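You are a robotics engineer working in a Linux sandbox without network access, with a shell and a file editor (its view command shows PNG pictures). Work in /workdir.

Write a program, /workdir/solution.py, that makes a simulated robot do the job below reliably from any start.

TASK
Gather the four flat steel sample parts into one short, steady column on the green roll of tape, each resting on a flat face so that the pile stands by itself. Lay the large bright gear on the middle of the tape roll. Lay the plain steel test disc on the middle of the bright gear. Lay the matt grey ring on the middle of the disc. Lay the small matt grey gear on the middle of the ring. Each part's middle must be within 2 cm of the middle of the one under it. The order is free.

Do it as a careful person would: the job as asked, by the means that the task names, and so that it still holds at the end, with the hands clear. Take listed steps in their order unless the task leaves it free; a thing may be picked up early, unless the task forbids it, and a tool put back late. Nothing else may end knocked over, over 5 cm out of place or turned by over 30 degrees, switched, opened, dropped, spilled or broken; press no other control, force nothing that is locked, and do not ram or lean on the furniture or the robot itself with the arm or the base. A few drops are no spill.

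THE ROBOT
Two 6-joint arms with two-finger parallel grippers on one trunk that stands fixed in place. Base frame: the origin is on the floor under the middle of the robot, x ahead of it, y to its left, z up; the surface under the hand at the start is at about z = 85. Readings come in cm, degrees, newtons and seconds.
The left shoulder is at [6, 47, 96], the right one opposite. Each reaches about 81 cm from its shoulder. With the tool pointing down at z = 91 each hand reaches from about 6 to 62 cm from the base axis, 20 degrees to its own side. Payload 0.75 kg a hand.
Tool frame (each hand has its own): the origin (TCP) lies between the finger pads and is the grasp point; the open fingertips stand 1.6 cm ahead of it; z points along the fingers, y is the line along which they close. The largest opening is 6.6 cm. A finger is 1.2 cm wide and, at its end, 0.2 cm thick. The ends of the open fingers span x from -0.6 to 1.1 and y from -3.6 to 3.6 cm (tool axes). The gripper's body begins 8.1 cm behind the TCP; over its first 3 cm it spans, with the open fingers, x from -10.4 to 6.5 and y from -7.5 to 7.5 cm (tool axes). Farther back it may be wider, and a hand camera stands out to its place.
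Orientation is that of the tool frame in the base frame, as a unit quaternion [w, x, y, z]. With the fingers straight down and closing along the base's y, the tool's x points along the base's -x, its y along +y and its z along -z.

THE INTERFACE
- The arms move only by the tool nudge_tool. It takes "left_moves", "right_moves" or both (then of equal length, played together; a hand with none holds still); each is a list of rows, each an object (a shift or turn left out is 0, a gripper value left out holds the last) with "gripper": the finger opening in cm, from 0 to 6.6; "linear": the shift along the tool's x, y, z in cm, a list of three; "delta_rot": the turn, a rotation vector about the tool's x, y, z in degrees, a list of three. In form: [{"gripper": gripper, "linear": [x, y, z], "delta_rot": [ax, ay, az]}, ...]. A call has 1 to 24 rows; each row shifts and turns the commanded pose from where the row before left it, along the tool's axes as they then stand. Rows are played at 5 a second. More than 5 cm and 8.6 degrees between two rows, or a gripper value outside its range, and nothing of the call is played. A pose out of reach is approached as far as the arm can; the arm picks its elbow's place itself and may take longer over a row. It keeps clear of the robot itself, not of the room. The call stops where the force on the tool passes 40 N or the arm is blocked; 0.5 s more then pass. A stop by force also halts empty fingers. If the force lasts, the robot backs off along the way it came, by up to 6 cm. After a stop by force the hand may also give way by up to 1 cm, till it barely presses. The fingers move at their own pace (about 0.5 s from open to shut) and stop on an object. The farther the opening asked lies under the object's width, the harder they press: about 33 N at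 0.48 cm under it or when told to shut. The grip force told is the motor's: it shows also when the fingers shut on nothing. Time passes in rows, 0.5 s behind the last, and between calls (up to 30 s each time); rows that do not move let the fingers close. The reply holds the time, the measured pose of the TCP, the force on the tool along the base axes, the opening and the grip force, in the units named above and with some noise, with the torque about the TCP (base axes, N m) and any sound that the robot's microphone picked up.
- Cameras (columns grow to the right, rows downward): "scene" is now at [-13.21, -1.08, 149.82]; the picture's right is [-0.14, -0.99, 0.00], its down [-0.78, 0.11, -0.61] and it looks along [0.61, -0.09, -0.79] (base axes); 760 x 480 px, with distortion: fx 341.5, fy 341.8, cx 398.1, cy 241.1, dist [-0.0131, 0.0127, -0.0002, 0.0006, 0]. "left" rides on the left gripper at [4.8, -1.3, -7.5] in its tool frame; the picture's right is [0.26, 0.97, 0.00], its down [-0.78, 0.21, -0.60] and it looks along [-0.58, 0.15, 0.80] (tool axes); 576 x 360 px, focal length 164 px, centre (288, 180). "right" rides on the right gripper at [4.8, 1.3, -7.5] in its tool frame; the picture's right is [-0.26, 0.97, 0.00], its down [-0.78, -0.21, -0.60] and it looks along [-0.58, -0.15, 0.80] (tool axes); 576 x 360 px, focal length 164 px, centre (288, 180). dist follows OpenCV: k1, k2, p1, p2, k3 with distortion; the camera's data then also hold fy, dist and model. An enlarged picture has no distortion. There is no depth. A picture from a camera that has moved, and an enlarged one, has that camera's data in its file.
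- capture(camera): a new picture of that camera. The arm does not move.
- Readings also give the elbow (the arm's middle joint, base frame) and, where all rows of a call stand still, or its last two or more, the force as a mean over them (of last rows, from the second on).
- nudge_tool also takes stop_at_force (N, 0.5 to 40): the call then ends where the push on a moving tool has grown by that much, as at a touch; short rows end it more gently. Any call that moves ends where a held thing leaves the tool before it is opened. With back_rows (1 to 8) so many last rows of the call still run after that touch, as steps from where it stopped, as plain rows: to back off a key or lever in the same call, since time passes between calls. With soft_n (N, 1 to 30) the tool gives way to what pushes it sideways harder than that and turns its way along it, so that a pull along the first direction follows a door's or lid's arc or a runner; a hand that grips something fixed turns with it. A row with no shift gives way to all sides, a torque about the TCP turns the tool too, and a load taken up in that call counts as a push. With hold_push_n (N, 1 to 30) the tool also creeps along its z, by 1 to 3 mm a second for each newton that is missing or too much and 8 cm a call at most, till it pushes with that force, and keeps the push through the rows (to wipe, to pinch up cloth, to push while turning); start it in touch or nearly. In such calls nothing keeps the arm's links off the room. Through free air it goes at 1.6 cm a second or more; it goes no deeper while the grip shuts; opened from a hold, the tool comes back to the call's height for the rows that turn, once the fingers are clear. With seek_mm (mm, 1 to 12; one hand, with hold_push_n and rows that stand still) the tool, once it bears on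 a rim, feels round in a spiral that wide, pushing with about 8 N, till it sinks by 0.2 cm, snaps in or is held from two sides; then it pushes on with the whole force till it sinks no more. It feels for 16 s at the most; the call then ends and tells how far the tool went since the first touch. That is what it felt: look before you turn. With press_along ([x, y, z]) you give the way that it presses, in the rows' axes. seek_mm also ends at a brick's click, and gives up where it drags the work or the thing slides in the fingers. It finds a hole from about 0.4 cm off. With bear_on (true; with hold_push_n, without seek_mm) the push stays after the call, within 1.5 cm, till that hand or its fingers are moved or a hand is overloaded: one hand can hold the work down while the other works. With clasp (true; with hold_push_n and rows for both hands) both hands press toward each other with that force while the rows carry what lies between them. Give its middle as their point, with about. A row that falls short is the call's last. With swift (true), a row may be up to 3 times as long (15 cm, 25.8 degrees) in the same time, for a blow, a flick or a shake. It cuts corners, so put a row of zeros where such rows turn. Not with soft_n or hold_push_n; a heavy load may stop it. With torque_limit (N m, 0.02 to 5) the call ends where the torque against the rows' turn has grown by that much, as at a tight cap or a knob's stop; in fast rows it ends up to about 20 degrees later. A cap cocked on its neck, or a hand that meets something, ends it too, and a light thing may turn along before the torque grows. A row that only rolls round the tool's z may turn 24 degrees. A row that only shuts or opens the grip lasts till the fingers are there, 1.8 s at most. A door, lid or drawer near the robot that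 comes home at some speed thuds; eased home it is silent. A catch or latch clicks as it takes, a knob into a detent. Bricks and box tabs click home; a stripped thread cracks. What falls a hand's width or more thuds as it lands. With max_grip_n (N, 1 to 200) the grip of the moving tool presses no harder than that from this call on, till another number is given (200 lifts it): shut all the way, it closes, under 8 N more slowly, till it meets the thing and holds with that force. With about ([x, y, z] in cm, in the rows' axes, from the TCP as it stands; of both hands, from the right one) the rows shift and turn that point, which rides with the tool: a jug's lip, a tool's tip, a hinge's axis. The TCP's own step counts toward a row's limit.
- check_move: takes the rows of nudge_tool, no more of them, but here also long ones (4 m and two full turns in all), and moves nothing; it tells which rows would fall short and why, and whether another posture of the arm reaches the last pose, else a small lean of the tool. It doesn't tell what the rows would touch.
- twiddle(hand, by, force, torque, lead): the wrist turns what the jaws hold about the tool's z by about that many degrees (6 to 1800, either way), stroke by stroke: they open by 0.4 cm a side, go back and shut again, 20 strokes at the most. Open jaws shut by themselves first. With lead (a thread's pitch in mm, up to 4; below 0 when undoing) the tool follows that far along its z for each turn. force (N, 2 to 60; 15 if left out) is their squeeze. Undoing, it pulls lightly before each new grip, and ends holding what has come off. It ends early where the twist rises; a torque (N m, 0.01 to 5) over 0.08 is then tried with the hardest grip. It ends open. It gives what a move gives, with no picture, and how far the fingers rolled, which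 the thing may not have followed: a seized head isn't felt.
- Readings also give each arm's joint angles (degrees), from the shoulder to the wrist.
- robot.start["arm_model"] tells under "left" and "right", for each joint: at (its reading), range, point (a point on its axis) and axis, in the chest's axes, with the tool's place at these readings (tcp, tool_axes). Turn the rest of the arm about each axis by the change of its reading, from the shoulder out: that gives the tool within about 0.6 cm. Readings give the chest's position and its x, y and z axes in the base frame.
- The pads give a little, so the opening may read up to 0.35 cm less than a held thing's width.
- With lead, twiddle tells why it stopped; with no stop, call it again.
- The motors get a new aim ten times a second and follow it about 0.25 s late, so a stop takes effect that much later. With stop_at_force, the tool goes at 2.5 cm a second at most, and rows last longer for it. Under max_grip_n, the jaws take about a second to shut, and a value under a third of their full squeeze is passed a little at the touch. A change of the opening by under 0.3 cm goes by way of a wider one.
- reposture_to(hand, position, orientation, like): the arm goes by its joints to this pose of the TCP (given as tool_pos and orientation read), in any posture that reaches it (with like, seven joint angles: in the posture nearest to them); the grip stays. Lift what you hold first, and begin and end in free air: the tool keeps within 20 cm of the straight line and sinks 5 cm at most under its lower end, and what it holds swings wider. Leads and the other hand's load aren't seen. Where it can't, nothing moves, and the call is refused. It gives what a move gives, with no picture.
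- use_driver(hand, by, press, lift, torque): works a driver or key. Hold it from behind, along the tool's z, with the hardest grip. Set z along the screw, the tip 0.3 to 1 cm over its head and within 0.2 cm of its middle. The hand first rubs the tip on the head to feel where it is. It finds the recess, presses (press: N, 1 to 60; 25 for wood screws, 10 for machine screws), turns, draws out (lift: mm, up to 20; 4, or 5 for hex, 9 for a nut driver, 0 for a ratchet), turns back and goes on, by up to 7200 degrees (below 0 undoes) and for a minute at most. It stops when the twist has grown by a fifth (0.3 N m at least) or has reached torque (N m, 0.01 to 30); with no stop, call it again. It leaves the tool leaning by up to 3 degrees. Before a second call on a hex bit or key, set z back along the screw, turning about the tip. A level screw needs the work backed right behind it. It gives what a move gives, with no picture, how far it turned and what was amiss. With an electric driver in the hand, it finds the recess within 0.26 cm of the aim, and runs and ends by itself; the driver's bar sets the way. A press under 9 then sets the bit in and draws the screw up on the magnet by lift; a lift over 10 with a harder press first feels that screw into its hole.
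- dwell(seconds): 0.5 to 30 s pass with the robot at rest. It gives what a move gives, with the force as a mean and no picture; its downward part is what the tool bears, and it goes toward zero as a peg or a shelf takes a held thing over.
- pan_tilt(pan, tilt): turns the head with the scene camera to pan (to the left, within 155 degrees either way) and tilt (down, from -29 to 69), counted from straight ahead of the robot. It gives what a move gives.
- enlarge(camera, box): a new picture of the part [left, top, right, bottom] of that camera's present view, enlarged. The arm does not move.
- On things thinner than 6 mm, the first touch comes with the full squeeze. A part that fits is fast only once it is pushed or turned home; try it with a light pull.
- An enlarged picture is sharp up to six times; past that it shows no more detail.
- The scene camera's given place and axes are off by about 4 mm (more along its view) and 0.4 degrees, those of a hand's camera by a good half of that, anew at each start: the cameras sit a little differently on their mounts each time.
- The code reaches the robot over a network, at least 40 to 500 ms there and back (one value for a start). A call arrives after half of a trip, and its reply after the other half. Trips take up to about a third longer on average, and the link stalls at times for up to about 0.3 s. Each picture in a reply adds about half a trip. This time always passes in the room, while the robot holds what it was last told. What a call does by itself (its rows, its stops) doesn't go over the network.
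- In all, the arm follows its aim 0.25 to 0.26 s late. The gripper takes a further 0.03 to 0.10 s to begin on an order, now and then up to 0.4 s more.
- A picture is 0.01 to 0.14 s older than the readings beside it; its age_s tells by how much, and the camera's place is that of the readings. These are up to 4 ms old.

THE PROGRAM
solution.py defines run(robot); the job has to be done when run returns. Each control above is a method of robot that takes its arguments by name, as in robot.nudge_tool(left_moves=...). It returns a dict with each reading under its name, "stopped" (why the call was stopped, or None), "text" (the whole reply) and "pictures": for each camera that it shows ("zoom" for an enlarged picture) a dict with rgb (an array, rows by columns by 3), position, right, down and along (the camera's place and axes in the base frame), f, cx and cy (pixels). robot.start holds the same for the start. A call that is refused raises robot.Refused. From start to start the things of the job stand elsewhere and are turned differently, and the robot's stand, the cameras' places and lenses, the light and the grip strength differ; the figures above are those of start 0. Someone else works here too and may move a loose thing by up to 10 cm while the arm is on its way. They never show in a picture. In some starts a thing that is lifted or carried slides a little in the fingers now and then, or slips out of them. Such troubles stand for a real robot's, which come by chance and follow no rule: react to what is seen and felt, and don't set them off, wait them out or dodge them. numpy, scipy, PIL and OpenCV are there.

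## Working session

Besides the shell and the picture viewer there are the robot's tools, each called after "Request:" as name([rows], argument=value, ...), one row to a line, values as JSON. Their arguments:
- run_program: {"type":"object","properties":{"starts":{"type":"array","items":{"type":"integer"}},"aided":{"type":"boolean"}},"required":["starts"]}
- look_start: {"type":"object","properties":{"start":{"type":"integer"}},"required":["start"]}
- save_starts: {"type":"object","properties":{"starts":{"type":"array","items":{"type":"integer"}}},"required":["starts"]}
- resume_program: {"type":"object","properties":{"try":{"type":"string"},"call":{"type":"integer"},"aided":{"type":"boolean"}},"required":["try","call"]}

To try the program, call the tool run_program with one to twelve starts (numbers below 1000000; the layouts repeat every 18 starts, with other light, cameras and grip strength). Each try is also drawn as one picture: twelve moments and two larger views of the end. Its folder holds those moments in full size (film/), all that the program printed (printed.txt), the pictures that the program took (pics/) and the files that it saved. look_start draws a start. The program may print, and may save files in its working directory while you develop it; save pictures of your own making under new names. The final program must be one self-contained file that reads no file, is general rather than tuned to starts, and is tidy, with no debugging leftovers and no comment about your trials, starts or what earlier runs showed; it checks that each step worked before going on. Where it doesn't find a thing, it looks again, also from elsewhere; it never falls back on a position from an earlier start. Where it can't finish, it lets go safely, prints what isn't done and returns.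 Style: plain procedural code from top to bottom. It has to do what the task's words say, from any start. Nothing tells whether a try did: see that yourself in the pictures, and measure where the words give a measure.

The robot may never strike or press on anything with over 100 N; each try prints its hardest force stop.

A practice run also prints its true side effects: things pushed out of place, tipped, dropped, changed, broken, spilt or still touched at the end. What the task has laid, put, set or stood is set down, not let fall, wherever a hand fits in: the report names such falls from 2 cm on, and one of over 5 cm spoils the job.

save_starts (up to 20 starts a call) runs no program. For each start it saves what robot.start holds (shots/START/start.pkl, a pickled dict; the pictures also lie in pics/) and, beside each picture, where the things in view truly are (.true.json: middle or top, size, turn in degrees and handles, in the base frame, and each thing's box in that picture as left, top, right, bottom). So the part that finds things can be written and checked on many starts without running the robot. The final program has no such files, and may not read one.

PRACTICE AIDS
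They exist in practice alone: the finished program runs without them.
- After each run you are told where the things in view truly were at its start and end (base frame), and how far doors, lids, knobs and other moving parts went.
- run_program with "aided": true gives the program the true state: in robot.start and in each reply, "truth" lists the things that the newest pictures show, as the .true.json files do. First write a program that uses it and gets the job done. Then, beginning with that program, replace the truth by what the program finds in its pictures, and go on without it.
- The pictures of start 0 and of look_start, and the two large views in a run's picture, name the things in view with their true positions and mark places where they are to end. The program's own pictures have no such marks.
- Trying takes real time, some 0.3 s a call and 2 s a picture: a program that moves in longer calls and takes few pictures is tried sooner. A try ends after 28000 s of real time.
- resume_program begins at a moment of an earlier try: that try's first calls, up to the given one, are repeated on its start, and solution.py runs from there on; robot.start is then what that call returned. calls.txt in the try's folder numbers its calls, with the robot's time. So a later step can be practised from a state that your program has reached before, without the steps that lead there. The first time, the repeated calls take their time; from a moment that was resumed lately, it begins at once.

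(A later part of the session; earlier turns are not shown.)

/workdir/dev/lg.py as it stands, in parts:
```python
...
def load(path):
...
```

Request:
run_program(starts=[0,1,2,4,6,7], aided=true)

```text
start 0: the program ran to its end; ended at 221 s after 132 calls; force stops 0; side effects: none; picture: runs/005_start0/film.png
truly, at the start (base frame, cm): bright gear middle [48.7, -24.6, 85.5], turned 124.0 degrees; insulating tape middle [45.0, -6.0, 85.9], turned -90.0 degrees; test disc middle [37.4, -10.8, 85.2], turned -55.0 degrees; matt ring middle [30.7, 22.4, 85.6], turned -148.0 degrees; matt gear middle [32.0, 14.8, 85.5], turned 25.0 degrees; finished parts tray middle [56.3, 11.0, 86.1], turned -90.0 degrees; nut middle [55.0, -16.0, 85.4], turned -90.0 degrees; raw parts tray middle [56.5, 40.0, 86.1], turned -90.0 degrees; test disc tray middle [58.5, -41.0, 85.9], turned -90.0 degrees
truly, at the end (base frame, cm): bright gear middle [45.0, -6.0, 87.4], turned 142.0 degrees; insulating tape middle [45.0, -6.0, 85.9], turned -90.0 degrees; test disc middle [44.9, -6.0, 88.1], turned -58.0 degrees; matt ring middle [44.8, -6.0, 89.0], turned 164.0 degrees; matt gear middle [44.8, -6.0, 90.1], turned 14.0 degrees; raw parts tray middle [56.5, 40.0, 86.1], turned -90.0 degrees; test disc tray middle [58.5, -41.0, 85.9], turned -90.0 degrees; nail brush middle [55.0, 62.0, 86.7], turned -10.0 degrees; reject tray middle [58.0, -65.0, 86.5], turned -90.0 degrees; nut middle [55.0, -16.0, 85.4], turned -90.0 degrees; stop button middle [78.3, -41.5, 92.5], slid to -0.0 (shut 0.0, open 0.4); zero count button middle [78.3, -48.5, 92.5], slid to -0.0 (shut 0.0, open 0.4); pressure knob middle [55.5, 80.0, 99.3], turned to 240.0 degrees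 (shut 0.0, open 320.0); finished parts tray middle [56.3, 11.0, 86.1], turned -90.0 degrees; start button middle [78.3, -34.5, 92.5], slid to -0.0 (shut 0.0, open 0.4); cell lamp switch middle [78.2, -55.5, 92.7], turned to 90.0 degrees (shut 0.0, open 90.0)
truly, parts that move: pressure knob turns from 0 (shut) to 320 (open) degrees: 240 at the start, 240 to 240 on the way, 240 at the end; stop button slides from 0 (shut) to 4 (open) mm: -0 at the start, -0 to -0 on the way, -0 at the end; zero count button slides from 0 (shut) to 4 (open) mm: -0 at the start, -0 to -0 on the way, -0 at the end; start button slides from 0 (shut) to 4 (open) mm: -0 at the start, -0 to -0 on the way, -0 at the end; cell lamp switch turns from 0 (shut) to 90 (open) degrees: 90 at the start, 90 to 90 on the way, 90 at the end; main switch turns from 0 (shut) to 90 (open) degrees: 90 at the start, 90 to 90 on the way, 90 at the end; time dial turns from 0 (shut) to 135 (open) degrees: 45 at the start, 45 to 45 on the way, 45 at the end; reset button slides from 0 (shut) to 4 (open) mm: -0 at the start, -0 to -0 on the way, -0 at the end
.43 90.88] err [-0.   -0.09 -0.21] rot [ 0.2  0.1 -0. ] elbow 61
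        run [-0.3  0.5 -0.2 -0.2 -0.1  0.1] lag [-0.06 -0.1   0.74  0.08 -1.5  -0.04] up [ 0.06  0.91  0.7   0.   -0.02  0.  ] down [-0.03 -1.45  0.56  0.   -0.73  0.  ]
  #121 fit gear s=0.44 q=0.59 at [44.66 -5.74 91.52] d=[-0.17  0.11  0.02] tilt=[ 0.09 -0.09] 
  #121 fit tape s=0.32 q=0.40 at [44.96 -5.79 87.  ] d=[ 0.01 -0.01 -0.01] tilt=[ 0.16 -0.05] it[45.0, -6.0, 85.9]/0 bg[45.0, -6.0, 87.4]/0 td[44.9, -6.0, 88.1]/0 mr[44.8, -6.0, 89.0]/0 mg[44.7, -6.0, 90.9]/1
  #122 move left True to [44.56 -5.43 90.29] err [ 0.05 -0.04 -0.12] rot [0.1 0.  0.3] elbow 61
        run [-0.1  0.5 -0.2  0.1 -0.4 -0. ] lag [-0.09 -0.17  0.83  0.36 -1.51 -0.57] up [ 0.06  0.79  0.7   0.   -0.02  0.  ] down [-0.06 -1.45  0.7   0.   -0.77  0.  ]
  #123 fit gear s=0.38 q=0.61 at [44.7  -5.66 91.01] d=[-0.19  0.16  0.02] tilt=[-0.02 -0.15] 
  #123 fit tape s=0.35 q=0.40 at [44.96 -5.79 86.98] d=[-0.01  0.01 -0.02] tilt=[-0.42  0.16] it[45.0, -6.0, 85.9]/0 bg[45.0, -6.0, 87.4]/0 td[44.9, -6.0, 88.1]/0 mr[44.8, -6.0, 89.0]/0 mg[44.8, -5.9, 90.4]/1
  #124 move left True to [44.55 -5.43 89.75] err [ 0.14 -0.14  0.12] rot [-0.2 -0.1  0.2] elbow 62
        run [-0.   0.3  0.5  0.1 -1.3 -0.4] lag [-0.   -0.24  1.21  0.13 -1.49 -0.27] up [ 0.06  0.69  0.96  0.   -0.02  0.  ] down [-0.06 -1.45  0.7   0.   -0.78  0.  ]
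  #125 fit gear s=0.41 q=0.61 at [44.75 -5.78 90.73] d=[-0.2   0.11  0.03] tilt=[0.06 0.27] 
  #125 fit tape s=0.34 q=0.41 at [44.94 -5.81 87.  ] d=[-0.   -0.03  0.02] tilt=[ 0.11 -0.06] it[45.0, -6.0, 85.9]/0 bg[45.0, -6.0, 87.4]/0 td[44.9, -6.0, 88.1]/0 mr[44.8, -6.0, 89.0]/0 mg[44.9, -6.0, 90.1]/0
  #126 t=210.6 left w=6.59 g=0.1 F=[1.3, -2.2, 0.4] []
LAY True
  #127 t=212.1 left w=6.59 g=0.0 F=[1.3, -2.7, 0.5] []
  #128 move left True to [40.   44.18 99.  ] err [-0.16 -0.24  0.04] rot [-0.4  0.   0.1] elbow 124
        run [-46.9 -58.4  64.9   4.3  10.6 -10.3] lag [-0.38 -0.9   0.79 -0.21 -0.84 -0.45] up [ 0.06  0.69  0.87  0.   -0.08  0.  ] down [-0.22 -1.3   0.7   0.   -0.78  0.  ]
TOPFITS 4 [(0.47, 0.41), (0.13, 0.24), (0.49, 0.42), (0.46, 0.31), (0.25, 0.73)]
BENCH #132 tape [44.18 -6.43 86.9 ] level 2 top [-0.2   0.02  1.5 ] [] it[45.0, -6.0, 85.9]/0 bg[45.0, -6.0, 87.4]/0 td[44.9, -6.0, 88.1]/0 mr[44.8, -6.0, 89.0]/0 mg[44.8, -6.0, 90.1]/0
Not done: ['matt ring', 'matt gear']
.
.
.
.
.
.
.
.
.
.
.
.
.
.
.
.
.
.
.
.
.
.
.
.
.
.
.
.
.
.
.
.
.
.
.
.
.
.
.
.
.
.
.
.
.
.
.
.
.
.
.
.
.
.
.
.
.
.
.
.

start 1: the program ran to its end; ended at 168 s after 128 calls; force stops 0; side effects: none; picture: runs/005_start1/film.png
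truly, at the start (base frame, cm): bright gear middle [42.9, -25.2, 85.5], turned -27.0 degrees; insulating tape middle [45.0, -1.0, 85.9], turned -90.0 degrees; test disc middle [44.9, -11.0, 85.2], turned -111.0 degrees; matt ring middle [43.2, 19.7, 85.6], turned 90.0 degrees; matt gear middle [31.0, 5.1, 85.5], turned -118.0 degrees; nut middle [55.0, -11.0, 85.4], turned -90.0 degrees; finished parts tray middle [56.3, 16.0, 86.1], turned -90.0 degrees
truly, at the end (base frame, cm): bright gear middle [45.0, -0.8, 87.4], turned -21.0 degrees; insulating tape middle [45.0, -1.0, 85.9], turned -90.0 degrees; test disc middle [45.1, -0.9, 88.1], turned -104.0 degrees; matt ring middle [45.2, -1.1, 89.0], turned 36.0 degrees; matt gear middle [45.0, -0.9, 90.1], turned -110.0 degrees; raw parts tray middle [56.5, 45.0, 86.1], turned -90.0 degrees; test disc tray middle [58.5, -36.0, 85.9], turned -90.0 degrees; reject tray middle [58.0, -60.0, 86.5], turned -90.0 degrees; nail brush middle [55.0, 67.0, 86.7], turned -10.0 degrees; finished parts tray middle [56.3, 16.0, 86.1], turned -90.0 degrees; rubber stamp middle [58.0, -75.0, 88.9], turned -82.0 degrees; zero count button middle [78.4, -43.5, 92.5], slid to -0.0 (shut 0.0, open 0.4); nut middle [55.0, -11.0, 85.4], turned -90.0 degrees; cell lamp switch middle [78.2, -50.5, 92.7], turned to 90.0 degrees (shut 0.0, open 90.0); stop button middle [78.4, -36.5, 92.5], slid to -0.0 (shut 0.0, open 0.4); reset button middle [78.4, -57.5, 92.5], slid to -0.0 (shut 0.0, open 0.4)
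truly, parts that move: pressure knob turns from 0 (shut) to 320 (open) degrees: 240 at the start, 240 to 240 on the way, 240 at the end; zero count button slides from 0 (shut) to 4 (open) mm: -0 at the start, -0 to -0 on the way, -0 at the end; cell lamp switch turns from 0 (shut) to 90 (open) degrees: 90 at the start, 90 to 90 on the way, 90 at the end; stop button slides from 0 (shut) to 4 (open) mm: -0 at the start, -0 to -0 on the way, -0 at the end; reset button slides from 0 (shut) to 4 (open) mm: -0 at the start, -0 to -0 on the way, -0 at the end; start button slides from 0 (shut) to 4 (open) mm: -0 at the start, -0 to -0 on the way, -0 at the end; main switch turns from 0 (shut) to 90 (open) degrees: 90 at the start, 90 to 90 on the way, 90 at the end; time dial turns from 0 (shut) to 135 (open) degrees: 45 at the start, 45 to 45 on the way, 45 at the end
  run [ 0.2  0.2  0.9 -0.5 -1.4  0.6] lag [ 0.11  0.35  0.44 -0.04 -0.96 -0.17] up [ 0.12  1.02  0.34  0.   -0.17  0.  ] down [-0.15 -1.22 -0.26  0.   -0.22  0.  ]
  #117 fit gear s=0.68 q=0.73 at [44.61  0.27 92.42] d=[ 0.01 -0.03 -0.02] tilt=[ 0.12 -0.09] 
  #117 fit tape s=0.43 q=0.42 at [44.49  0.23 87.59] d=[-0.06 -0.02  0.01] tilt=[ 0.04 -0.04] it[45.0, -1.0, 85.9]/0 bg[45.0, -0.8, 87.4]/0 td[45.1, -0.9, 88.1]/0 mr[45.1, -1.1, 89.0]/0 mg[45.2, -0.9, 91.2]/0
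  #118 move right True to [44.48  0.12 90.83] err [-0.12  0.13  0.09] rot [0.  0.1 0.1] elbow 73
        run [ 0.   0.2  1.1 -0.2 -1.3  0.2] lag [-0.16  0.3   0.59 -0.1  -1.18  0.04] up [ 0.12  1.    0.46  0.   -0.17  0.  ] down [-0.15 -1.22 -0.26  0.   -0.35  0.  ]
  #119 fit gear s=0.47 q=0.73 at [44.45  0.3  91.75] d=[ 0.03 -0.02 -0.03] tilt=[ 0.07 -0.06] 
  #119 fit tape s=0.32 q=0.41 at [44.49  0.26 87.58] d=[-0.    0.03 -0.01] tilt=[ 0.08 -0.03] it[45.0, -1.0, 85.9]/0 bg[45.0, -0.8, 87.4]/0 td[45.1, -0.9, 88.1]/0 mr[45.1, -1.1, 89.0]/0 mg[45.0, -0.9, 90.5]/0
  #120 move right True to [44.47  0.14 90.32] err [-0.1   0.15  0.18] rot [ 0.4 -0.1  0.3] elbow 73
        run [-0.1  0.3  0.5 -0.1 -0.8  0.2] lag [-0.25  0.52  0.32 -0.25 -0.75  0.29] up [ 0.12  1.1   0.39  0.   -0.17  0.  ] down [-0.2  -1.22 -0.26  0.   -0.2   0.  ]
  #121 fit gear s=0.45 q=0.74 at [44.44  0.34 91.38] d=[ 0.01 -0.03  0.02] tilt=[-0.08 -0.33] 
  #121 fit tape s=0.37 q=0.42 at [44.47  0.26 87.62] d=[-0.02  0.    0.04] tilt=[-0.09 -0.09] it[45.0, -1.0, 85.9]/0 bg[45.0, -0.8, 87.4]/0 td[45.1, -0.9, 88.1]/0 mr[45.2, -1.1, 89.0]/0 mg[45.0, -0.9, 90.1]/1
  #122 t=160.2 right w=6.57 g=0.1 F=[-0.4, 0.8, -1.0] []
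LAY True
  #123 t=161.4 right w=6.57 g=0.0 F=[0.8, 0.5, -0.9] []
  #124 move right True to [ 40.   -44.17  99.  ] err [-0.04  0.07  0.09] rot [ 0.7 -0.2  0.2] elbow 128
        run [-46.4 -53.8  57.1   9.6   5.1 -13.5] lag [ 0.29 -0.64  0.26 -1.48 -0.71  1.4 ] up [ 0.12  1.1   0.33  0.   -0.09  0.  ] down [ 0.05 -1.08 -0.26  0.   -0.2   0.  ]
TOPFITS 4 [(0.48, 0.42), (0.15, 0.26), (0.48, 0.35), (0.41, 0.27), (0.29, 0.73)]
BENCH #128 tape [43.95 -1.02 86.9 ] level 0 top [0. 0. 0.] [('gear', [48.3, -1.0, 86.0], 0.61, 79.67)] it[45.0, -1.0, 85.9]/0 bg[45.0, -0.8, 87.4]/0 td[45.1, -0.9, 88.1]/0 mr[45.2, -1.1, 89.0]/0 mg[45.0, -0.9, 90.1]/0
Not done: ['bright gear', 'test disc', 'matt ring', 'matt gear']
.
.
.
.
.
.
.
.
.
.
.
.
.
.
.
.
.
.
.
.
.
.
.
.
.
.
.
.
.
.
.
.
.
.
.
.
.
.
.
.
.
.
.
.
.
.
.
.
.
.
.
.
.
.
.
.
.
.
.
.

start 2: the program ran to its end; ended at 181 s after 126 calls; force stops 0; side effects: none; picture: runs/005_start2/film.png
truly, at the start (base frame, cm): bright gear middle [27.3, -27.6, 85.5], turned -174.0 degrees; insulating tape middle [45.0, -6.0, 85.9], turned -90.0 degrees; test disc middle [42.2, -21.1, 85.2], turned 172.0 degrees; matt ring middle [36.9, 18.2, 85.6], turned 61.0 degrees; matt gear middle [33.5, -13.7, 85.5], turned 171.0 degrees; test disc tray middle [58.5, -41.0, 85.9], turned -90.0 degrees; finished parts tray middle [56.3, 11.0, 86.1], turned -90.0 degrees; nut middle [55.0, -16.0, 85.4], turned -90.0 degrees; reject tray middle [58.0, -65.0, 86.5], turned -90.0 degrees; start button middle [78.4, -34.5, 92.5], slid to -0.0 (shut 0.0, open 0.4); stop button middle [78.4, -41.5, 92.5], slid to -0.0 (shut 0.0, open 0.4); zero count button middle [78.4, -48.5, 92.5], slid to -0.0 (shut 0.0, open 0.4); raw parts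 tray middle [56.5, 40.0, 86.1], turned -90.0 degrees; cell lamp switch middle [78.2, -55.5, 92.7], turned to 90.0 degrees (shut 0.0, open 90.0)
truly, at the end (base frame, cm): bright gear middle [45.1, -6.1, 87.4], turned -131.0 degrees; insulating tape middle [45.0, -6.0, 85.9], turned -90.0 degrees; test disc middle [45.3, -6.2, 88.1], turned -178.0 degrees; matt ring middle [44.9, -6.1, 89.0], turned 88.0 degrees; matt gear middle [45.1, -6.1, 90.1], turned 167.0 degrees; raw parts tray middle [56.5, 40.0, 86.1], turned -90.0 degrees; test disc tray middle [58.5, -41.0, 85.9], turned -90.0 degrees; nail brush middle [55.0, 62.0, 86.7], turned -10.0 degrees; reject tray middle [58.0, -65.0, 86.5], turned -90.0 degrees; nut middle [55.0, -16.0, 85.4], turned -90.0 degrees; pressure knob middle [55.5, 80.0, 99.3], turned to 240.0 degrees (shut 0.0, open 320.0); stop button middle [78.4, -41.5, 92.5], slid to -0.0 (shut 0.0, open 0.4); zero count button middle [78.4, -48.5, 92.5], slid to -0.0 (shut 0.0, open 0.4); finished parts tray middle [56.3, 11.0, 86.1], turned -90.0 degrees; start button middle [78.4, -34.5, 92.5], slid to -0.0 (shut 0.0, open 0.4); cell lamp switch middle [78.2, -55.5, 92.7], turned to 90.0 degrees (shut 0.0, open 90.0)
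truly, parts that move: start button slides from 0 (shut) to 4 (open) mm: -0 at the start, -0 to -0 on the way, -0 at the end; stop button slides from 0 (shut) to 4 (open) mm: -0 at the start, -0 to -0 on the way, -0 at the end; zero count button slides from 0 (shut) to 4 (open) mm: -0 at the start, -0 to -0 on the way, -0 at the end; cell lamp switch turns from 0 (shut) to 90 (open) degrees: 90 at the start, 90 to 90 on the way, 90 at the end; pressure knob turns from 0 (shut) to 320 (open) degrees: 240 at the start, 240 to 240 on the way, 240 at the end; main switch turns from 0 (shut) to 90 (open) degrees: 90 at the start, 90 to 90 on the way, 90 at the end; reset button slides from 0 (shut) to 4 (open) mm: -0 at the start, -0 to -0 on the way, -0 at the end; time dial turns from 0 (shut) to 135 (open) degrees: 45 at the start, 45 to 45 on the way, 45 at the end
mg[44.9, -6.1, 91.7]/0
  #114 move right True to [44.8  -6.2  90.82] err [0.11 0.08 0.11] rot [ 0.  -0.4  0. ] elbow 82
        run [-0.   0.3  0.8  0.3 -1.5  0. ] lag [-0.15  0.16  0.45  0.42 -0.69 -0.25] up [0.2  0.75 0.35 0.   0.11 0.  ] down [-0.11 -1.3  -0.46  0.   -0.04  0.  ]
  #115 fit gear s=0.46 q=0.74 at [44.99 -6.1  91.78] d=[-0.01 -0.08 -0.02] tilt=[-0.36  0.  ] 
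  #115 fit tape s=0.36 q=0.39 at [45.01 -6.08 86.99] d=[ 0.02 -0.02 -0.  ] tilt=[ 0.24 -0.08] it[45.0, -6.0, 85.9]/0 bg[45.1, -6.1, 87.4]/0 td[45.3, -6.2, 88.1]/0 mr[44.9, -6.1, 89.0]/0 mg[45.0, -6.0, 91.2]/0
  #116 move right True to [44.83 -6.23 90.22] err [0.18 0.   0.06] rot [ 0.  -0.1 -0.2] elbow 83
        run [-0.2  0.5  0.4  0.7 -0.6 -0.4] lag [-0.02  0.04  0.65  0.16 -0.8  -0.14] up [0.2  0.68 0.5  0.   0.11 0.  ] down [-0.06 -1.3  -0.46  0.   -0.07  0.  ]
  #117 fit gear s=0.69 q=0.77 at [45.07 -6.19 91.11] d=[-0.04 -0.06 -0.04] tilt=[-0.31 -0.01] 
  #117 fit tape s=0.26 q=0.38 at [45.01 -6.07 86.95] d=[-0.01  0.01 -0.03] tilt=[-0.15  0.11] it[45.0, -6.0, 85.9]/0 bg[45.1, -6.1, 87.4]/0 td[45.3, -6.2, 88.1]/0 mr[44.9, -6.1, 89.0]/0 mg[45.1, -6.1, 90.5]/0
  #118 move right True to [44.82 -6.2  89.67] err [0.16 0.01 0.21] rot [ 0.  -0.3 -0.1] elbow 83
        run [ 0.2  0.4  0.4 -0.  -0.6  0.1] lag [ 0.21  0.15  0.76  0.38 -0.85 -0.27] up [0.2  0.71 0.63 0.   0.11 0.  ] down [-0.06 -1.3  -0.46  0.   -0.11  0.  ]
  #119 fit gear s=0.71 q=0.76 at [45.02 -6.16 90.75] d=[-0.04 -0.07 -0.01] tilt=[-0.34  0.14] 
  #119 fit tape s=0.31 q=0.40 at [44.99 -6.06 87.  ] d=[-0.01  0.01  0.05] tilt=[ 0.   -0.02] it[45.0, -6.0, 85.9]/0 bg[45.1, -6.1, 87.4]/0 td[45.3, -6.2, 88.1]/0 mr[44.9, -6.1, 89.0]/0 mg[45.1, -6.1, 90.1]/0
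  #120 t=172.5 right w=6.59 g=0.1 F=[-0.6, -2.0, -0.4] []
LAY True
  #121 t=173.8 right w=6.59 g=0.0 F=[0.3, 0.0, 0.2] []
  #122 move right True to [ 40.  -44.2  99. ] err [0.18 0.05 0.14] rot [-0.  -0.2 -0. ] elbow 124
        run [-39.6 -45.7  44.5   3.1   5.   -5.9] lag [-0.15 -1.21  0.98  0.1  -0.57 -0.14] up [0.2  0.71 0.81 0.   0.12 0.  ] down [-0.11 -1.38 -0.46  0.   -0.11  0.  ]
TOPFITS 4 [(0.5, 0.41), (0.12, 0.25), (0.47, 0.28), (0.36, 0.27), (0.65, 0.73)]
BENCH #126 tape [45.17 -5.8  86.9 ] level 4 top [ 0.02 -0.07  3.7 ] [] it[45.0, -6.0, 85.9]/0 bg[45.1, -6.1, 87.4]/0 td[45.3, -6.2, 88.1]/0 mr[44.9, -6.1, 89.0]/0 mg[45.1, -6.1, 90.1]/0
done
.
.
.
.
.
.
.
.
.
.
.
.
.
.
.
.
.
.
.
.
.
.
.
.
.
.
.
.
.
.
.
.
.
.
.
.
.
.
.
.
.
.
.
.
.
.
.
.
.
.
.
.
.
.
.
.
.
.
.
.

start 4: the program ran to its end; ended at 215 s after 139 calls; force stops 0; side effects: none; picture: runs/005_start4/film.png
truly, at the start (base frame, cm): bright gear middle [28.8, -15.1, 85.5], turned 175.0 degrees; insulating tape middle [45.0, -1.0, 85.9], turned -90.0 degrees; test disc middle [28.7, 1.0, 85.2], turned 169.0 degrees; matt ring middle [43.4, 20.9, 85.6], turned 141.0 degrees; matt gear middle [37.5, 6.3, 85.5], turned 165.0 degrees; finished parts tray middle [56.3, 16.0, 86.1], turned -90.0 degrees; nut middle [55.0, -11.0, 85.4], turned -90.0 degrees; raw parts tray middle [56.5, 45.0, 86.1], turned -90.0 degrees
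truly, at the end (base frame, cm): bright gear middle [45.1, -1.0, 87.4], turned -177.0 degrees; insulating tape middle [45.0, -1.0, 85.9], turned -90.0 degrees; test disc middle [45.0, -1.0, 88.1], turned -152.0 degrees; matt ring middle [45.0, -1.0, 89.0], turned 77.0 degrees; matt gear middle [44.9, -1.2, 90.1], turned 168.0 degrees; raw parts tray middle [56.5, 45.0, 86.1], turned -90.0 degrees; test disc tray middle [58.5, -36.0, 85.9], turned -90.0 degrees; reject tray middle [58.0, -60.0, 86.5], turned -90.0 degrees; nail brush middle [55.0, 67.0, 86.7], turned -10.0 degrees; finished parts tray middle [56.3, 16.0, 86.1], turned -90.0 degrees; rubber stamp middle [58.0, -75.0, 88.9], turned -82.0 degrees; zero count button middle [78.3, -43.5, 92.5], slid to -0.0 (shut 0.0, open 0.4); nut middle [55.0, -11.0, 85.4], turned -90.0 degrees; cell lamp switch middle [78.2, -50.5, 92.7], turned to 90.0 degrees (shut 0.0, open 90.0); stop button middle [78.3, -36.5, 92.5], slid to -0.0 (shut 0.0, open 0.4); reset button middle [78.3, -57.5, 92.5], slid to -0.0 (shut 0.0, open 0.4)
truly, parts that move: pressure knob turns from 0 (shut) to 320 (open) degrees: 240 at the start, 240 to 240 on the way, 240 at the end; zero count button slides from 0 (shut) to 4 (open) mm: -0 at the start, -0 to -0 on the way, -0 at the end; cell lamp switch turns from 0 (shut) to 90 (open) degrees: 90 at the start, 90 to 90 on the way, 90 at the end; stop button slides from 0 (shut) to 4 (open) mm: -0 at the start, -0 to -0 on the way, -0 at the end; reset button slides from 0 (shut) to 4 (open) mm: -0 at the start, -0 to -0 on the way, -0 at the end; start button slides from 0 (shut) to 4 (open) mm: -0 at the start, -0 to -0 on the way, -0 at the end; top tool cabinet drawer slides from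 0 (shut) to 375 (open) mm: 0 at the start, 0 to 0 on the way, 0 at the end
 92.0]/0
  #127 move left True to [45.15 -0.45 90.71] err [ 0.05 -0.14 -0.03] rot [ 0.1 -0.1  0.2] elbow 62
        run [-0.2  0.7  0.6  0.3 -1.2 -0.1] lag [-0.36 -0.03  1.29  0.32 -1.5  -0.4 ] up [ 0.13  0.91  1.04  0.   -0.17  0.  ] down [-0.3  -1.24 -0.06  0.   -0.72  0.  ]
  #128 fit gear s=0.43 q=0.69 at [45.19 -0.65 91.41] d=[-0.06 -0.    0.08] tilt=[-0.21  0.13] 
  #128 fit tape s=0.32 q=0.40 at [45.25 -0.51 86.65] d=[-0.02  0.01 -0.01] tilt=[-0.38 -0.06] it[45.0, -1.0, 85.9]/0 bg[45.0, -1.0, 87.4]/0 td[45.0, -1.0, 88.1]/0 mr[45.0, -1.0, 89.0]/0 mg[45.0, -1.2, 91.1]/0
  #129 move left True to [45.1  -0.45 90.1 ] err [ 0.03  0.03 -0.22] rot [0.1 0.1 0.2] elbow 64
        run [-0.   0.   1.2 -0.2 -1.2 -0.2] lag [-0.08 -1.12  0.95  0.11 -1.26 -0.23] up [ 0.13  0.91  1.    0.   -0.17  0.  ] down [-0.3  -1.24 -0.06  0.   -0.64  0.  ]
  #130 fit gear s=0.74 q=0.70 at [45.12 -0.48 90.59] d=[-0.07 -0.01  0.06] tilt=[ 0.23 -0.04] 
  #130 fit tape s=0.32 q=0.41 at [45.24 -0.51 86.64] d=[ 0.03  0.   -0.01] tilt=[-0.23  0.01] it[45.0, -1.0, 85.9]/0 bg[45.0, -1.0, 87.4]/0 td[45.0, -1.0, 88.1]/0 mr[45.0, -1.0, 89.0]/0 mg[44.9, -1.0, 90.3]/0
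  #131 move left True to [45.12 -0.44 89.59] err [ 0.04 -0.14  0.07] rot [-0.1 -0.2  0.2] elbow 64
        run [ 0.1  0.1  0.7 -0.3 -1.1 -0.1] lag [-0.    0.05  1.21  0.32 -1.21 -0.47] up [ 0.07  0.87  1.1   0.   -0.17  0.  ] down [-0.3  -1.24 -0.06  0.   -0.58  0.  ]
  #132 fit gear s=0.45 q=0.68 at [45.16 -0.66 90.36] d=[-0.05 -0.02  0.04] tilt=[-0.07  0.13] 
  #132 fit tape s=0.34 q=0.42 at [45.25 -0.5  86.65] d=[0.02 0.01 0.01] tilt=[0.2  0.11] it[45.0, -1.0, 85.9]/0 bg[45.1, -1.0, 87.4]/0 td[45.0, -1.0, 88.1]/0 mr[45.0, -1.0, 89.0]/0 mg[44.9, -1.2, 90.1]/0
  #133 t=205.4 left w=6.55 g=0.0 F=[10.1, -11.2, 2.7] []
LAY True
  #134 t=206.8 left w=6.55 g=0.1 F=[9.8, -9.8, 3.0] []
  #135 move left True to [40.   44.19 99.  ] err [-0.17 -0.03 -0.28] rot [-0.2  0.2  0.1] elbow 123
        run [-43.8 -55.1  62.2   2.8   5.1  -7.3] lag [-0.25 -0.93  0.53 -0.26 -0.52 -0.01] up [0.07 0.87 0.82 0.   0.   0.  ] down [-0.27 -1.2  -0.06  0.   -0.58  0.  ]
TOPFITS 4 [(0.5, 0.41), (0.14, 0.19), (0.5, 0.38), (0.44, 0.3), (0.62, 0.8)]
BENCH #139 tape [44.62 -0.91 86.9 ] level 4 top [-0.13 -0.16  3.7 ] [] it[45.0, -1.0, 85.9]/0 bg[45.1, -1.0, 87.4]/0 td[45.0, -1.0, 88.1]/0 mr[45.0, -1.0, 89.0]/0 mg[44.9, -1.2, 90.1]/0
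done
.
.
.
.
.
.
.
.
.
.
.
.
.
.
.
.
.
.
.
.
.
.
.
.
.
.
.
.
.
.
.
.
.
.
.
.
.
.
.
.
.
.
.
.
.
.
.
.
.
.
.
.
.
.
.
.
.
.
.
.

start 6: the program ran to its end; ended at 195 s after 125 calls; force stops 0; side effects: none; picture: runs/005_start6/film.png
truly, at the start (base frame, cm): bright gear middle [40.6, -31.4, 85.5], turned -102.0 degrees; insulating tape middle [45.0, -6.0, 85.9], turned -90.0 degrees; test disc middle [35.2, -21.6, 85.2], turned -68.0 degrees; matt ring middle [46.1, 1.8, 85.6], turned 63.0 degrees; matt gear middle [34.6, -1.8, 85.5], turned 148.0 degrees; test disc tray middle [58.5, -41.0, 85.9], turned -90.0 degrees; nut middle [55.0, -16.0, 85.4], turned -90.0 degrees; finished parts tray middle [56.3, 11.0, 86.1], turned -90.0 degrees; reject tray middle [58.0, -65.0, 86.5], turned -90.0 degrees; start button middle [78.4, -34.5, 92.5], slid to -0.0 (shut 0.0, open 0.4); stop button middle [78.4, -41.5, 92.5], slid to -0.0 (shut 0.0, open 0.4)
truly, at the end (base frame, cm): bright gear middle [45.2, -6.1, 87.4], turned -75.0 degrees; insulating tape middle [45.0, -6.0, 85.9], turned -90.0 degrees; test disc middle [45.3, -6.0, 88.1], turned -61.0 degrees; matt ring middle [45.2, -6.1, 89.0], turned 60.0 degrees; matt gear middle [45.3, -6.1, 90.1], turned 141.0 degrees; raw parts tray middle [56.5, 40.0, 86.1], turned -90.0 degrees; test disc tray middle [58.5, -41.0, 85.9], turned -90.0 degrees; nail brush middle [55.0, 62.0, 86.7], turned -10.0 degrees; reject tray middle [58.0, -65.0, 86.5], turned -90.0 degrees; nut middle [55.0, -16.0, 85.4], turned -90.0 degrees; pressure knob middle [55.5, 80.0, 99.3], turned to 240.0 degrees (shut 0.0, open 320.0); stop button middle [78.4, -41.5, 92.5], slid to -0.0 (shut 0.0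, open 0.4); zero count button middle [78.4, -48.5, 92.5], slid to -0.0 (shut 0.0, open 0.4); finished parts tray middle [56.3, 11.0, 86.1], turned -90.0 degrees; start button middle [78.4, -34.5, 92.5], slid to -0.0 (shut 0.0, open 0.4); cell lamp switch middle [78.2, -55.5, 92.7], turned to 90.0 degrees (shut 0.0, open 90.0)
truly, parts that move: start button slides from 0 (shut) to 4 (open) mm: -0 at the start, -0 to -0 on the way, -0 at the end; stop button slides from 0 (shut) to 4 (open) mm: -0 at the start, -0 to -0 on the way, -0 at the end; pressure knob turns from 0 (shut) to 320 (open) degrees: 240 at the start, 240 to 240 on the way, 240 at the end; zero count button slides from 0 (shut) to 4 (open) mm: -0 at the start, -0 to -0 on the way, -0 at the end; cell lamp switch turns from 0 (shut) to 90 (open) degrees: 90 at the start, 90 to 90 on the way, 90 at the end; main switch turns from 0 (shut) to 90 (open) degrees: 90 at the start, 90 to 90 on the way, 90 at the end
[-0.1  0.   0.2] elbow 82
        run [-0.2  0.8  0.4  0.2 -1.3 -0. ] lag [ 0.09  0.06  0.32 -0.08 -0.92  0.31] up [0.11 0.68 0.26 0.   0.33 0.  ] down [ 0.06 -1.46 -0.46  0.   -0.14  0.  ]
  #114 fit gear s=0.70 q=0.70 at [44.99 -5.46 91.46] d=[ 0.03 -0.   -0.02] tilt=[-0.02 -0.08] 
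  #114 fit tape s=0.36 q=0.40 at [44.82 -5.39 86.81] d=[-0.02 -0.02  0.  ] tilt=[0.07 0.  ] it[45.0, -6.0, 85.9]/0 bg[45.2, -6.1, 87.4]/0 td[45.3, -6.0, 88.1]/0 mr[45.2, -6.1, 89.0]/0 mg[45.2, -6.1, 91.0]/0
  #115 move right True to [44.87 -5.49 90.16] err [0.15 0.03 0.19] rot [ 0.2 -0.4  0.2] elbow 82
        run [ 0.1  0.4  0.5 -0.3 -0.7  0.6] lag [ 0.2   0.18  0.36  0.04 -0.63  0.28] up [0.15 0.73 0.31 0.   0.33 0.  ] down [ 0.06 -1.46 -0.46  0.   -0.04  0.  ]
  #116 fit gear s=0.68 q=0.71 at [45.09 -5.43 91.09] d=[ 0.04 -0.01 -0.02] tilt=[-0.39 -0.15] 
  #116 fit tape s=0.33 q=0.41 at [44.83 -5.39 86.83] d=[0.   0.   0.02] tilt=[ 0.05 -0.01] it[45.0, -6.0, 85.9]/0 bg[45.2, -6.1, 87.4]/0 td[45.3, -6.0, 88.1]/0 mr[45.2, -6.1, 89.0]/0 mg[45.3, -6.0, 90.6]/0
  #117 move right True to [44.87 -5.49 89.67] err [0.12 0.03 0.16] rot [ 0.1 -0.5  0.3] elbow 83
        run [ 0.1  0.4  0.5  0.  -0.5  0.4] lag [ 0.18  0.24  0.31  0.18 -0.48  0.27] up [0.17 0.78 0.31 0.   0.33 0.  ] down [ 0.06 -1.46 -0.46  0.    0.09  0.  ]
  #118 fit gear s=0.71 q=0.72 at [45.08 -5.42 90.57] d=[ 0.06 -0.   -0.02] tilt=[-0.36 -0.04] 
  #118 fit tape s=0.33 q=0.41 at [44.82 -5.39 86.83] d=[-0.01  0.   -0.  ] tilt=[ 0.06 -0.07] it[45.0, -6.0, 85.9]/0 bg[45.2, -6.1, 87.4]/0 td[45.3, -6.0, 88.1]/0 mr[45.2, -6.1, 89.0]/0 mg[45.3, -6.0, 90.1]/0
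  #119 t=186.0 right w=6.59 g=0.1 F=[-6.3, -9.0, -3.4] []
LAY True
  #120 t=187.4 right w=6.59 g=0.1 F=[-5.2, -7.6, -2.9] []
  #121 move right True to [ 40.   -44.18  99.  ] err [0.14 0.06 0.25] rot [ 0.  -0.5  0.2] elbow 127
        run [-39.7 -47.8  47.7   5.    2.9  -7.6] lag [ 0.03 -1.03  0.5  -0.05 -0.17  0.23] up [0.17 0.78 0.4  0.   0.43 0.  ] down [ 0.04 -1.39 -0.46  0.    0.09  0.  ]
TOPFITS 4 [(0.48, 0.47), (0.13, 0.27), (0.45, 0.28), (0.42, 0.28), (0.27, 0.64)]
BENCH #125 tape [44.87 -6.57 86.9 ] level 0 top [0. 0. 0.] [('gear', [49.7, -7.1, 86.0], 0.51, 66.67)] it[45.0, -6.0, 85.9]/0 bg[45.2, -6.1, 87.4]/0 td[45.3, -6.0, 88.1]/0 mr[45.2, -6.1, 89.0]/0 mg[45.3, -6.1, 90.1]/0
Not done: ['bright gear', 'test disc', 'matt ring', 'matt gear']
.
.
.
.
.
.
.
.
.
.
.
.
.
.
.
.
.
.
.
.
.
.
.
.
.
.
.
.
.
.
.
.
.
.
.
.
.
.
.
.
.
.
.
.
.
.
.
.
.
.
.
.
.
.
.
.
.
.
.
.

start 7: the program ran to its end; ended at 60 s after 41 calls; force stops 0; side effects: none; picture: runs/005_start7/film.png
truly, at the start (base frame, cm): bright gear middle [36.0, -22.8, 85.5], turned -168.0 degrees; insulating tape middle [50.0, -1.0, 85.9], turned -90.0 degrees; test disc middle [49.0, -13.3, 85.2], turned -61.0 degrees; matt ring middle [49.6, 23.5, 85.6], turned -90.0 degrees; matt gear middle [38.7, 6.9, 85.5], turned -176.0 degrees; finished parts tray middle [61.3, 16.0, 86.1], turned -90.0 degrees; nut middle [60.0, -11.0, 85.4], turned -90.0 degrees
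truly, at the end (base frame, cm): bright gear middle [49.9, -0.8, 87.4], turned -154.0 degrees; insulating tape middle [50.0, -1.1, 85.9], turned -90.0 degrees; test disc middle [49.0, -13.3, 85.2], turned -61.0 degrees; matt ring middle [49.6, 23.5, 85.6], turned -90.0 degrees; matt gear middle [38.7, 6.9, 85.5], turned -176.0 degrees; raw parts tray middle [61.5, 45.0, 86.1], turned -90.0 degrees; test disc tray middle [63.5, -36.0, 85.9], turned -90.0 degrees; reject tray middle [63.0, -60.0, 86.5], turned -90.0 degrees; nail brush middle [60.0, 67.0, 86.7], turned -10.0 degrees; finished parts tray middle [61.3, 16.0, 86.1], turned -90.0 degrees; rubber stamp middle [63.0, -75.0, 88.9], turned -82.0 degrees; nut middle [60.0, -11.0, 85.4], turned -90.0 degrees; zero count button middle [83.3, -43.5, 92.5], slid to -0.0 (shut 0.0, open 0.4); top tool cabinet drawer middle [46.3, -68.0, 63.8], slid to 0.0 (shut 0.0, open 37.5); cell lamp switch middle [83.2, -50.5, 92.7], turned to 90.0 degrees (shut 0.0, open 90.0); stop button middle [83.3, -36.5, 92.5], slid to -0.0 (shut 0.0, open 0.4)
truly, parts that move: top tool cabinet drawer slides from 0 (shut) to 375 (open) mm: 0 at the start, 0 to 0 on the way, 0 at the end; cell lamp switch turns from 0 (shut) to 90 (open) degrees: 90 at the start, 90 to 90 on the way, 90 at the end; stop button slides from 0 (shut) to 4 (open) mm: -0 at the start, -0 to -0 on the way, -0 at the end; zero count button slides from 0 (shut) to 4 (open) mm: -0 at the start, -0 to -0 on the way, -0 at the end; start button slides from 0 (shut) to 4 (open) mm: -0 at the start, -0 to -0 on the way, -0 at the end
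-0.3] lag [-0.07  0.25  0.07  0.06 -0.92 -0.27] up [0.09 1.02 0.2  0.   0.03 0.  ] down [ 0.01 -0.95 -0.63  0.   -0.31  0.  ]
  #30 fit gear s=0.46 q=0.74 at [49.5  -0.62 89.29] d=[-0.1   0.01  0.07] tilt=[ 0.05 -0.16] 
  #30 fit tape s=0.45 q=0.45 at [49.75 -0.69 87.3 ] d=[-0.01  0.02  0.02] tilt=[-0.04  0.07] it[50.0, -1.0, 85.9]/0 bg[49.8, -0.9, 88.3]/1 td[49.0, -13.3, 85.2]/0 mr[49.6, 23.5, 85.6]/0 mg[38.7, 6.9, 85.5]/0
  #31 move right True to [49.75 -0.65 87.93] err [-0.02  0.19  0.2 ] rot [ 0.3 -0.1 -0. ] elbow 66
        run [-0.2  0.7 -0.2 -0.1 -0.4 -0.2] lag [-0.11  0.24 -0.4  -0.05 -0.97 -0.14] up [0.09 1.03 0.2  0.   0.03 0.  ] down [-0.05 -0.95 -0.52  0.   -0.29  0.  ]
  #32 fit gear s=0.42 q=0.74 at [49.65 -0.48 88.94] d=[-0.08  0.02  0.03] tilt=[-0.07 -0.39] 
  #32 fit tape s=0.52 q=0.47 at [49.75 -0.68 87.26] d=[ 0.01  0.01 -0.04] tilt=[-0.01  0.06] it[50.0, -1.0, 85.9]/0 bg[49.9, -0.8, 88.0]/1 td[49.0, -13.3, 85.2]/0 mr[49.6, 23.5, 85.6]/0 mg[38.7, 6.9, 85.5]/0
  #33 move right True to [49.76 -0.64 87.39] err [0.05 0.14 0.13] rot [ 0.2 -0.3 -0.1] elbow 67
        run [-0.1  0.6  0.4 -0.2 -0.6 -0.2] lag [-0.16  0.18  0.39  0.27 -0.83 -0.34] up [0.09 1.02 0.29 0.   0.03 0.  ] down [-0.11 -0.95 -0.52  0.   -0.21  0.  ]
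  #34 fit gear s=0.73 q=0.74 at [49.72 -0.53 88.34] d=[-0.08  0.    0.05] tilt=[-0.24 -0.3 ] 
  #34 fit tape s=0.40 q=0.38 at [49.78 -0.72 87.31] d=[ 0.03 -0.05  0.05] tilt=[-0.17 -0.12] it[50.0, -1.1, 85.9]/0 bg[50.0, -0.8, 87.4]/0 td[49.0, -13.3, 85.2]/0 mr[49.6, 23.5, 85.6]/0 mg[38.7, 6.9, 85.5]/0
  #35 t=50.9 right w=6.59 g=0.2 F=[11.0, 9.6, 2.0] []
LAY True
  #36 t=52.2 right w=6.59 g=0.1 F=[9.7, 9.1, 1.3] []
  #37 move right True to [ 40.   -44.18  99.  ] err [-0.07 -0.17  0.17] rot [0.5 0.  0. ] elbow 124
        run [-41.6 -58.5  62.4   4.7   8.6  -9.8] lag [ 0.66 -0.45  0.42 -1.06 -1.05  1.21] up [ 0.09  1.02  0.36  0.   -0.16  0.  ] down [ 0.28 -0.83 -0.52  0.   -0.21  0.  ]
TOPFITS 1 [(0.58, 0.52), (0.44, 0.75), (0.44, 0.38), (0.34, 0.2), (0.1, 0.17)]
BENCH #41 tape [50.46 -1.   86.9 ] level 0 top [0. 0. 0.] [('gear', [39.1, 7.0, 86.0], 0.65, 64.67), ('ring', [50.1, 23.6, 86.2], 0.9), ('disc', [49.3, -13.2, 85.5], 0.92)] it[50.0, -1.1, 85.9]/0 bg[49.9, -0.8, 87.4]/0 td[49.0, -13.3, 85.2]/0 mr[49.6, 23.5, 85.6]/0 mg[38.7, 6.9, 85.5]/0
Not done: ['bright gear', 'test disc', 'matt ring', 'matt gear']
.
.
.
.
.
.
.
.
.
.
.
.
.
.
.
.
.
.
.
.
.
.
.
.
.
.
.
.
.
.
.
.
.
.
.
.
.
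.
.
.
.
.
.
.
.
.
.
.
.
.
.
.
.
.
.
.
.
.
.
.
```

```bash
cd /workdir/runs; for r in 005_*; do echo $r; grep -E "TOPFITS|PLAN|PICK None|LAY False|calib|False" $r/printed.txt | cut -c1-130; grep -m1 BENCH $r/printed.txt | grep -o "('gear[^)]*)" | tr '\n' ' '; echo; done
```

```text
005_start0
calibrate left True [ 0.07 -0.22  0.14]
calibrate right True [-0.24 -0.22  0.31]
TOPFITS 0 [(0.96, 0.52), (0.1, 0.15), (0.68, 0.26), (0.3, 0.19), (0.1, 0.12)]
PLAN gear ('right', 'heading', 28, 'radial', 28, 'lean', 28, 'room', 3.26)
TOPFITS 1 [(0.59, 0.39), (0.92, 0.81), (0.45, 0.31), (0.3, 0.19), (0.11, 0.16)]
PLAN disc ('right', 'heading', 50, 'radial', 50, 'lean', 28, 'room', 4.28)
TOPFITS 2 [(0.53, 0.38), (0.12, 0.18), (0.86, 0.54), (0.51, 0.21), (0.08, 0.1)]
PLAN ring ('left', 'heading', -6, 'radial', -46, 'lean', 38, 'room', 1.24)
TOPFITS 3 [(0.48, 0.39), (0.12, 0.14), (0.62, 0.43), (0.75, 0.57), (0.09, 0.16)]
PLAN gear ('left', 'heading', -42, 'radial', -52, 'lean', 36, 'room', 1.25)
TOPFITS 4 [(0.47, 0.41), (0.13, 0.24), (0.49, 0.42), (0.46, 0.31), (0.25, 0.73)]
('gear', [47.6, -24.9, 86.0], 0.75, 96.67) ('gear', [31.5, 14.5, 86.0], 0.7, 65.33) 
005_start1
calibrate left True [ 0.19 -0.28 -0.11]
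calibrate right True [ 0.14 -0.01 -0.1 ]
TOPFITS 0 [(0.97, 0.62), (0.1, 0.1), (0.72, 0.25), (0.31, 0.17), (0.1, 0.09)]
PLAN gear ('right', 'heading', 31, 'radial', 31, 'lean', 28, 'room', 7.87)
TOPFITS 1 [(0.6, 0.41), (0.8, 0.73), (0.49, 0.35), (0.3, 0.19), (0.12, 0.12)]
PLAN disc ('right', 'heading', 44, 'radial', 44, 'lean', 28, 'room', 3.55)
TOPFITS 2 [(0.5, 0.39), (0.09, 0.19), (0.75, 0.52), (0.46, 0.22), (0.07, 0.1)]
PLAN ring ('left', 'heading', 3, 'radial', -37, 'lean', 28, 'room', 1.34)
TOPFITS 3 [(0.54, 0.42), (0.15, 0.24), (0.65, 0.43), (0.8, 0.63), (0.1, 0.15)]
PLAN gear ('right', 'heading', 35, 'radial', 65, 'lean', 28, 'room', 1.26)
TOPFITS 4 [(0.48, 0.42), (0.15, 0.26), (0.48, 0.35), (0.41, 0.27), (0.29, 0.73)]
('gear', [41.8, -25.2, 86.0], 0.81, 104.0) ('gear', [29.9, 5.1, 86.0], 0.74, 69.0) 
005_start2
calibrate left True [ 0.32 -0.1  -0.24]
calibrate right True [ 0.08 -0.02 -0.08]
TOPFITS 0 [(0.96, 0.61), (0.09, 0.16), (0.72, 0.29), (0.3, 0.19), (0.1, 0.13)]
PLAN gear ('right', 'heading', 3, 'radial', 43, 'lean', 28, 'room', 0.38)
TOPFITS 1 [(0.62, 0.43), (0.89, 0.78), (0.45, 0.3), (0.26, 0.2), (0.1, 0.14)]
PLAN disc ('right', 'heading', 36, 'radial', 36, 'lean', 28, 'room', 2.97)
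TOPFITS 2 [(0.56, 0.41), (0.11, 0.22), (0.73, 0.54), (0.46, 0.23), (0.07, 0.1)]
PLAN ring ('left', 'heading', -83, 'radial', -43, 'lean', 40, 'room', 1.3)
TOPFITS 3 [(0.54, 0.43), (0.14, 0.14), (0.52, 0.32), (0.7, 0.59), (0.08, 0.17)]
PLAN gear ('right', 'heading', 50, 'radial', 50, 'lean', 28, 'room', 2.41)
TOPFITS 4 [(0.5, 0.41), (0.12, 0.25), (0.47, 0.28), (0.36, 0.27), (0.65, 0.73)]
('gear', [27.5, -27.3, 86.0], 0.87, 114.67) ('gear', [33.7, -13.5, 86.0], 0.7, 71.67) 
005_start4
calibrate left True [0.28 0.21 0.1 ]
calibrate right True [ 0.09 -0.15  0.19]
TOPFITS 0 [(0.96, 0.63), (0.1, 0.11), (0.7, 0.26), (0.28, 0.18), (0.1, 0.11)]
PLAN gear ('right', 'heading', 5, 'radial', 55, 'lean', 28, 'room', 1.16)
PICK None
TOPFITS 0 [(0.96, 0.62), (0.1, 0.12), (0.7, 0.27), (0.29, 0.18), (0.1, 0.12)]
PLAN gear ('right', 'heading', 41, 'radial', 41, 'lean', 28, 'room', 2.68)
TOPFITS 1 [(0.59, 0.42), (0.76, 0.77), (0.44, 0.33), (0.28, 0.16), (0.1, 0.14)]
PLAN disc ('right', 'heading', 5, 'radial', 65, 'lean', 28, 'room', 1.32)
TOPFITS 2 [(0.52, 0.4), (0.1, 0.18), (0.79, 0.52), (0.49, 0.25), (0.07, 0.1)]
PLAN ring ('left', 'heading', 15, 'radial', -35, 'lean', 28, 'room', 1.53)
TOPFITS 3 [(0.51, 0.42), (0.14, 0.21), (0.61, 0.38), (0.83, 0.64), (0.1, 0.16)]
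PLAN gear ('left', 'heading', -53, 'radial', -53, 'lean', 28, 'room', 2.1)
TOPFITS 4 [(0.5, 0.41), (0.14, 0.19), (0.5, 0.38), (0.44, 0.3), (0.62, 0.8)]
('gear', [28.5, -15.1, 86.0], 0.82, 105.33) ('gear', [37.0, 6.3, 86.0], 0.77, 65.33) 
005_start6
calibrate left True [-0.11 -0.39  0.38]
calibrate right True [-0.05 -0.25  0.02]
TOPFITS 0 [(0.97, 0.8), (0.1, 0.15), (0.74, 0.3), (0.29, 0.16), (0.09, 0.1)]
PLAN gear ('right', 'heading', 24, 'radial', 24, 'lean', 28, 'room', 3.59)
TOPFITS 1 [(0.61, 0.52), (0.91, 0.62), (0.46, 0.32), (0.32, 0.19), (0.12, 0.2)]
PLAN disc ('right', 'heading', 41, 'radial', 41, 'lean', 28, 'room', 3.1)
TOPFITS 2 [(0.53, 0.47), (0.14, 0.23), (0.78, 0.41), (0.47, 0.23), (0.07, 0.1)]
PLAN ring ('right', 'heading', 50, 'radial', 50, 'lean', 30, 'room', 0.18)
TOPFITS 3 [(0.56, 0.48), (0.14, 0.1), (0.55, 0.32), (0.77, 0.51), (0.08, 0.16)]
PLAN gear ('right', 'heading', 58, 'radial', 58, 'lean', 28, 'room', 2.31)
TOPFITS 4 [(0.48, 0.47), (0.13, 0.27), (0.45, 0.28), (0.42, 0.28), (0.27, 0.64)]
('gear', [40.3, -32.1, 86.0], 0.84, 91.67) ('gear', [34.4, -2.3, 86.0], 0.63, 61.0) 
005_start7
calibrate left True [-0.06  0.04  0.5 ]
calibrate right True [ 0.15 -0.07  0.09]
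TOPFITS 0 [(0.97, 0.83), (0.1, 0.14), (0.75, 0.4), (0.27, 0.2), (0.09, 0.16)]
PLAN gear ('right', 'heading', 29, 'radial', 39, 'lean', 32, 'room', 1.15)
TOPFITS 1 [(0.58, 0.52), (0.44, 0.75), (0.44, 0.38), (0.34, 0.2), (0.1, 0.17)]
('gear', [36.2, -22.7, 86.0], 0.71, 104.67) ('gear', [39.1, 7.0, 86.0], 0.65, 64.33) 
```

```bash
cd /workdir/dev; cat > t7.py <<'E'
import pickle, numpy as np, glob, sys, cv2
W=np.full((900,1200,3),255,np.uint8)
cols=[(255,0,0),(0,150,0),(0,0,255),(200,0,200),(0,160,200),(0,0,0),(150,100,0),(100,100,100)]*3
for ri,r in enumerate(sorted(glob.glob(f'../runs/{sys.argv[1]}_*'))):
    L,P=pickle.load(open(r+'/log.pkl','rb'))
    for e in L:
        if e['tag']=='move' and e['debug']:
            run,lag,held,_=e['debug']
            for k,j in enumerate((0,1,2,4)):
                if abs(run[j])<0.5: continue
                ox,oy=k%2*600,k//2*450
                x=int(ox+150+e['joints'][1]*8); y=int(oy+225-lag[j]*85)
                cv2.putText(W,'+' if run[j]>0 else 'o',(x-4,y+4),0,0.5 if held else 0.35,cols[ri],2 if e['hand']=='left' else 1)
for k in range(4):
    ox,oy=k%2*600,k//2*450
    for v in (-2,-1,0,1,2):
        cv2.line(W,(ox,oy+225-v*85),(ox+590,oy+225-v*85),(200,200,200)); cv2.putText(W,str(v),(ox,oy+225-v*85),0,0.5,(0,0,0))
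    for v in (0,20,40): cv2.line(W,(ox+150+v*8,oy+20),(ox+150+v*8,oy+430),(200,200,200))
cv2.imwrite('../pics/a.png',W)
E
python3 t7.py 005
```

```text
(no output)
```

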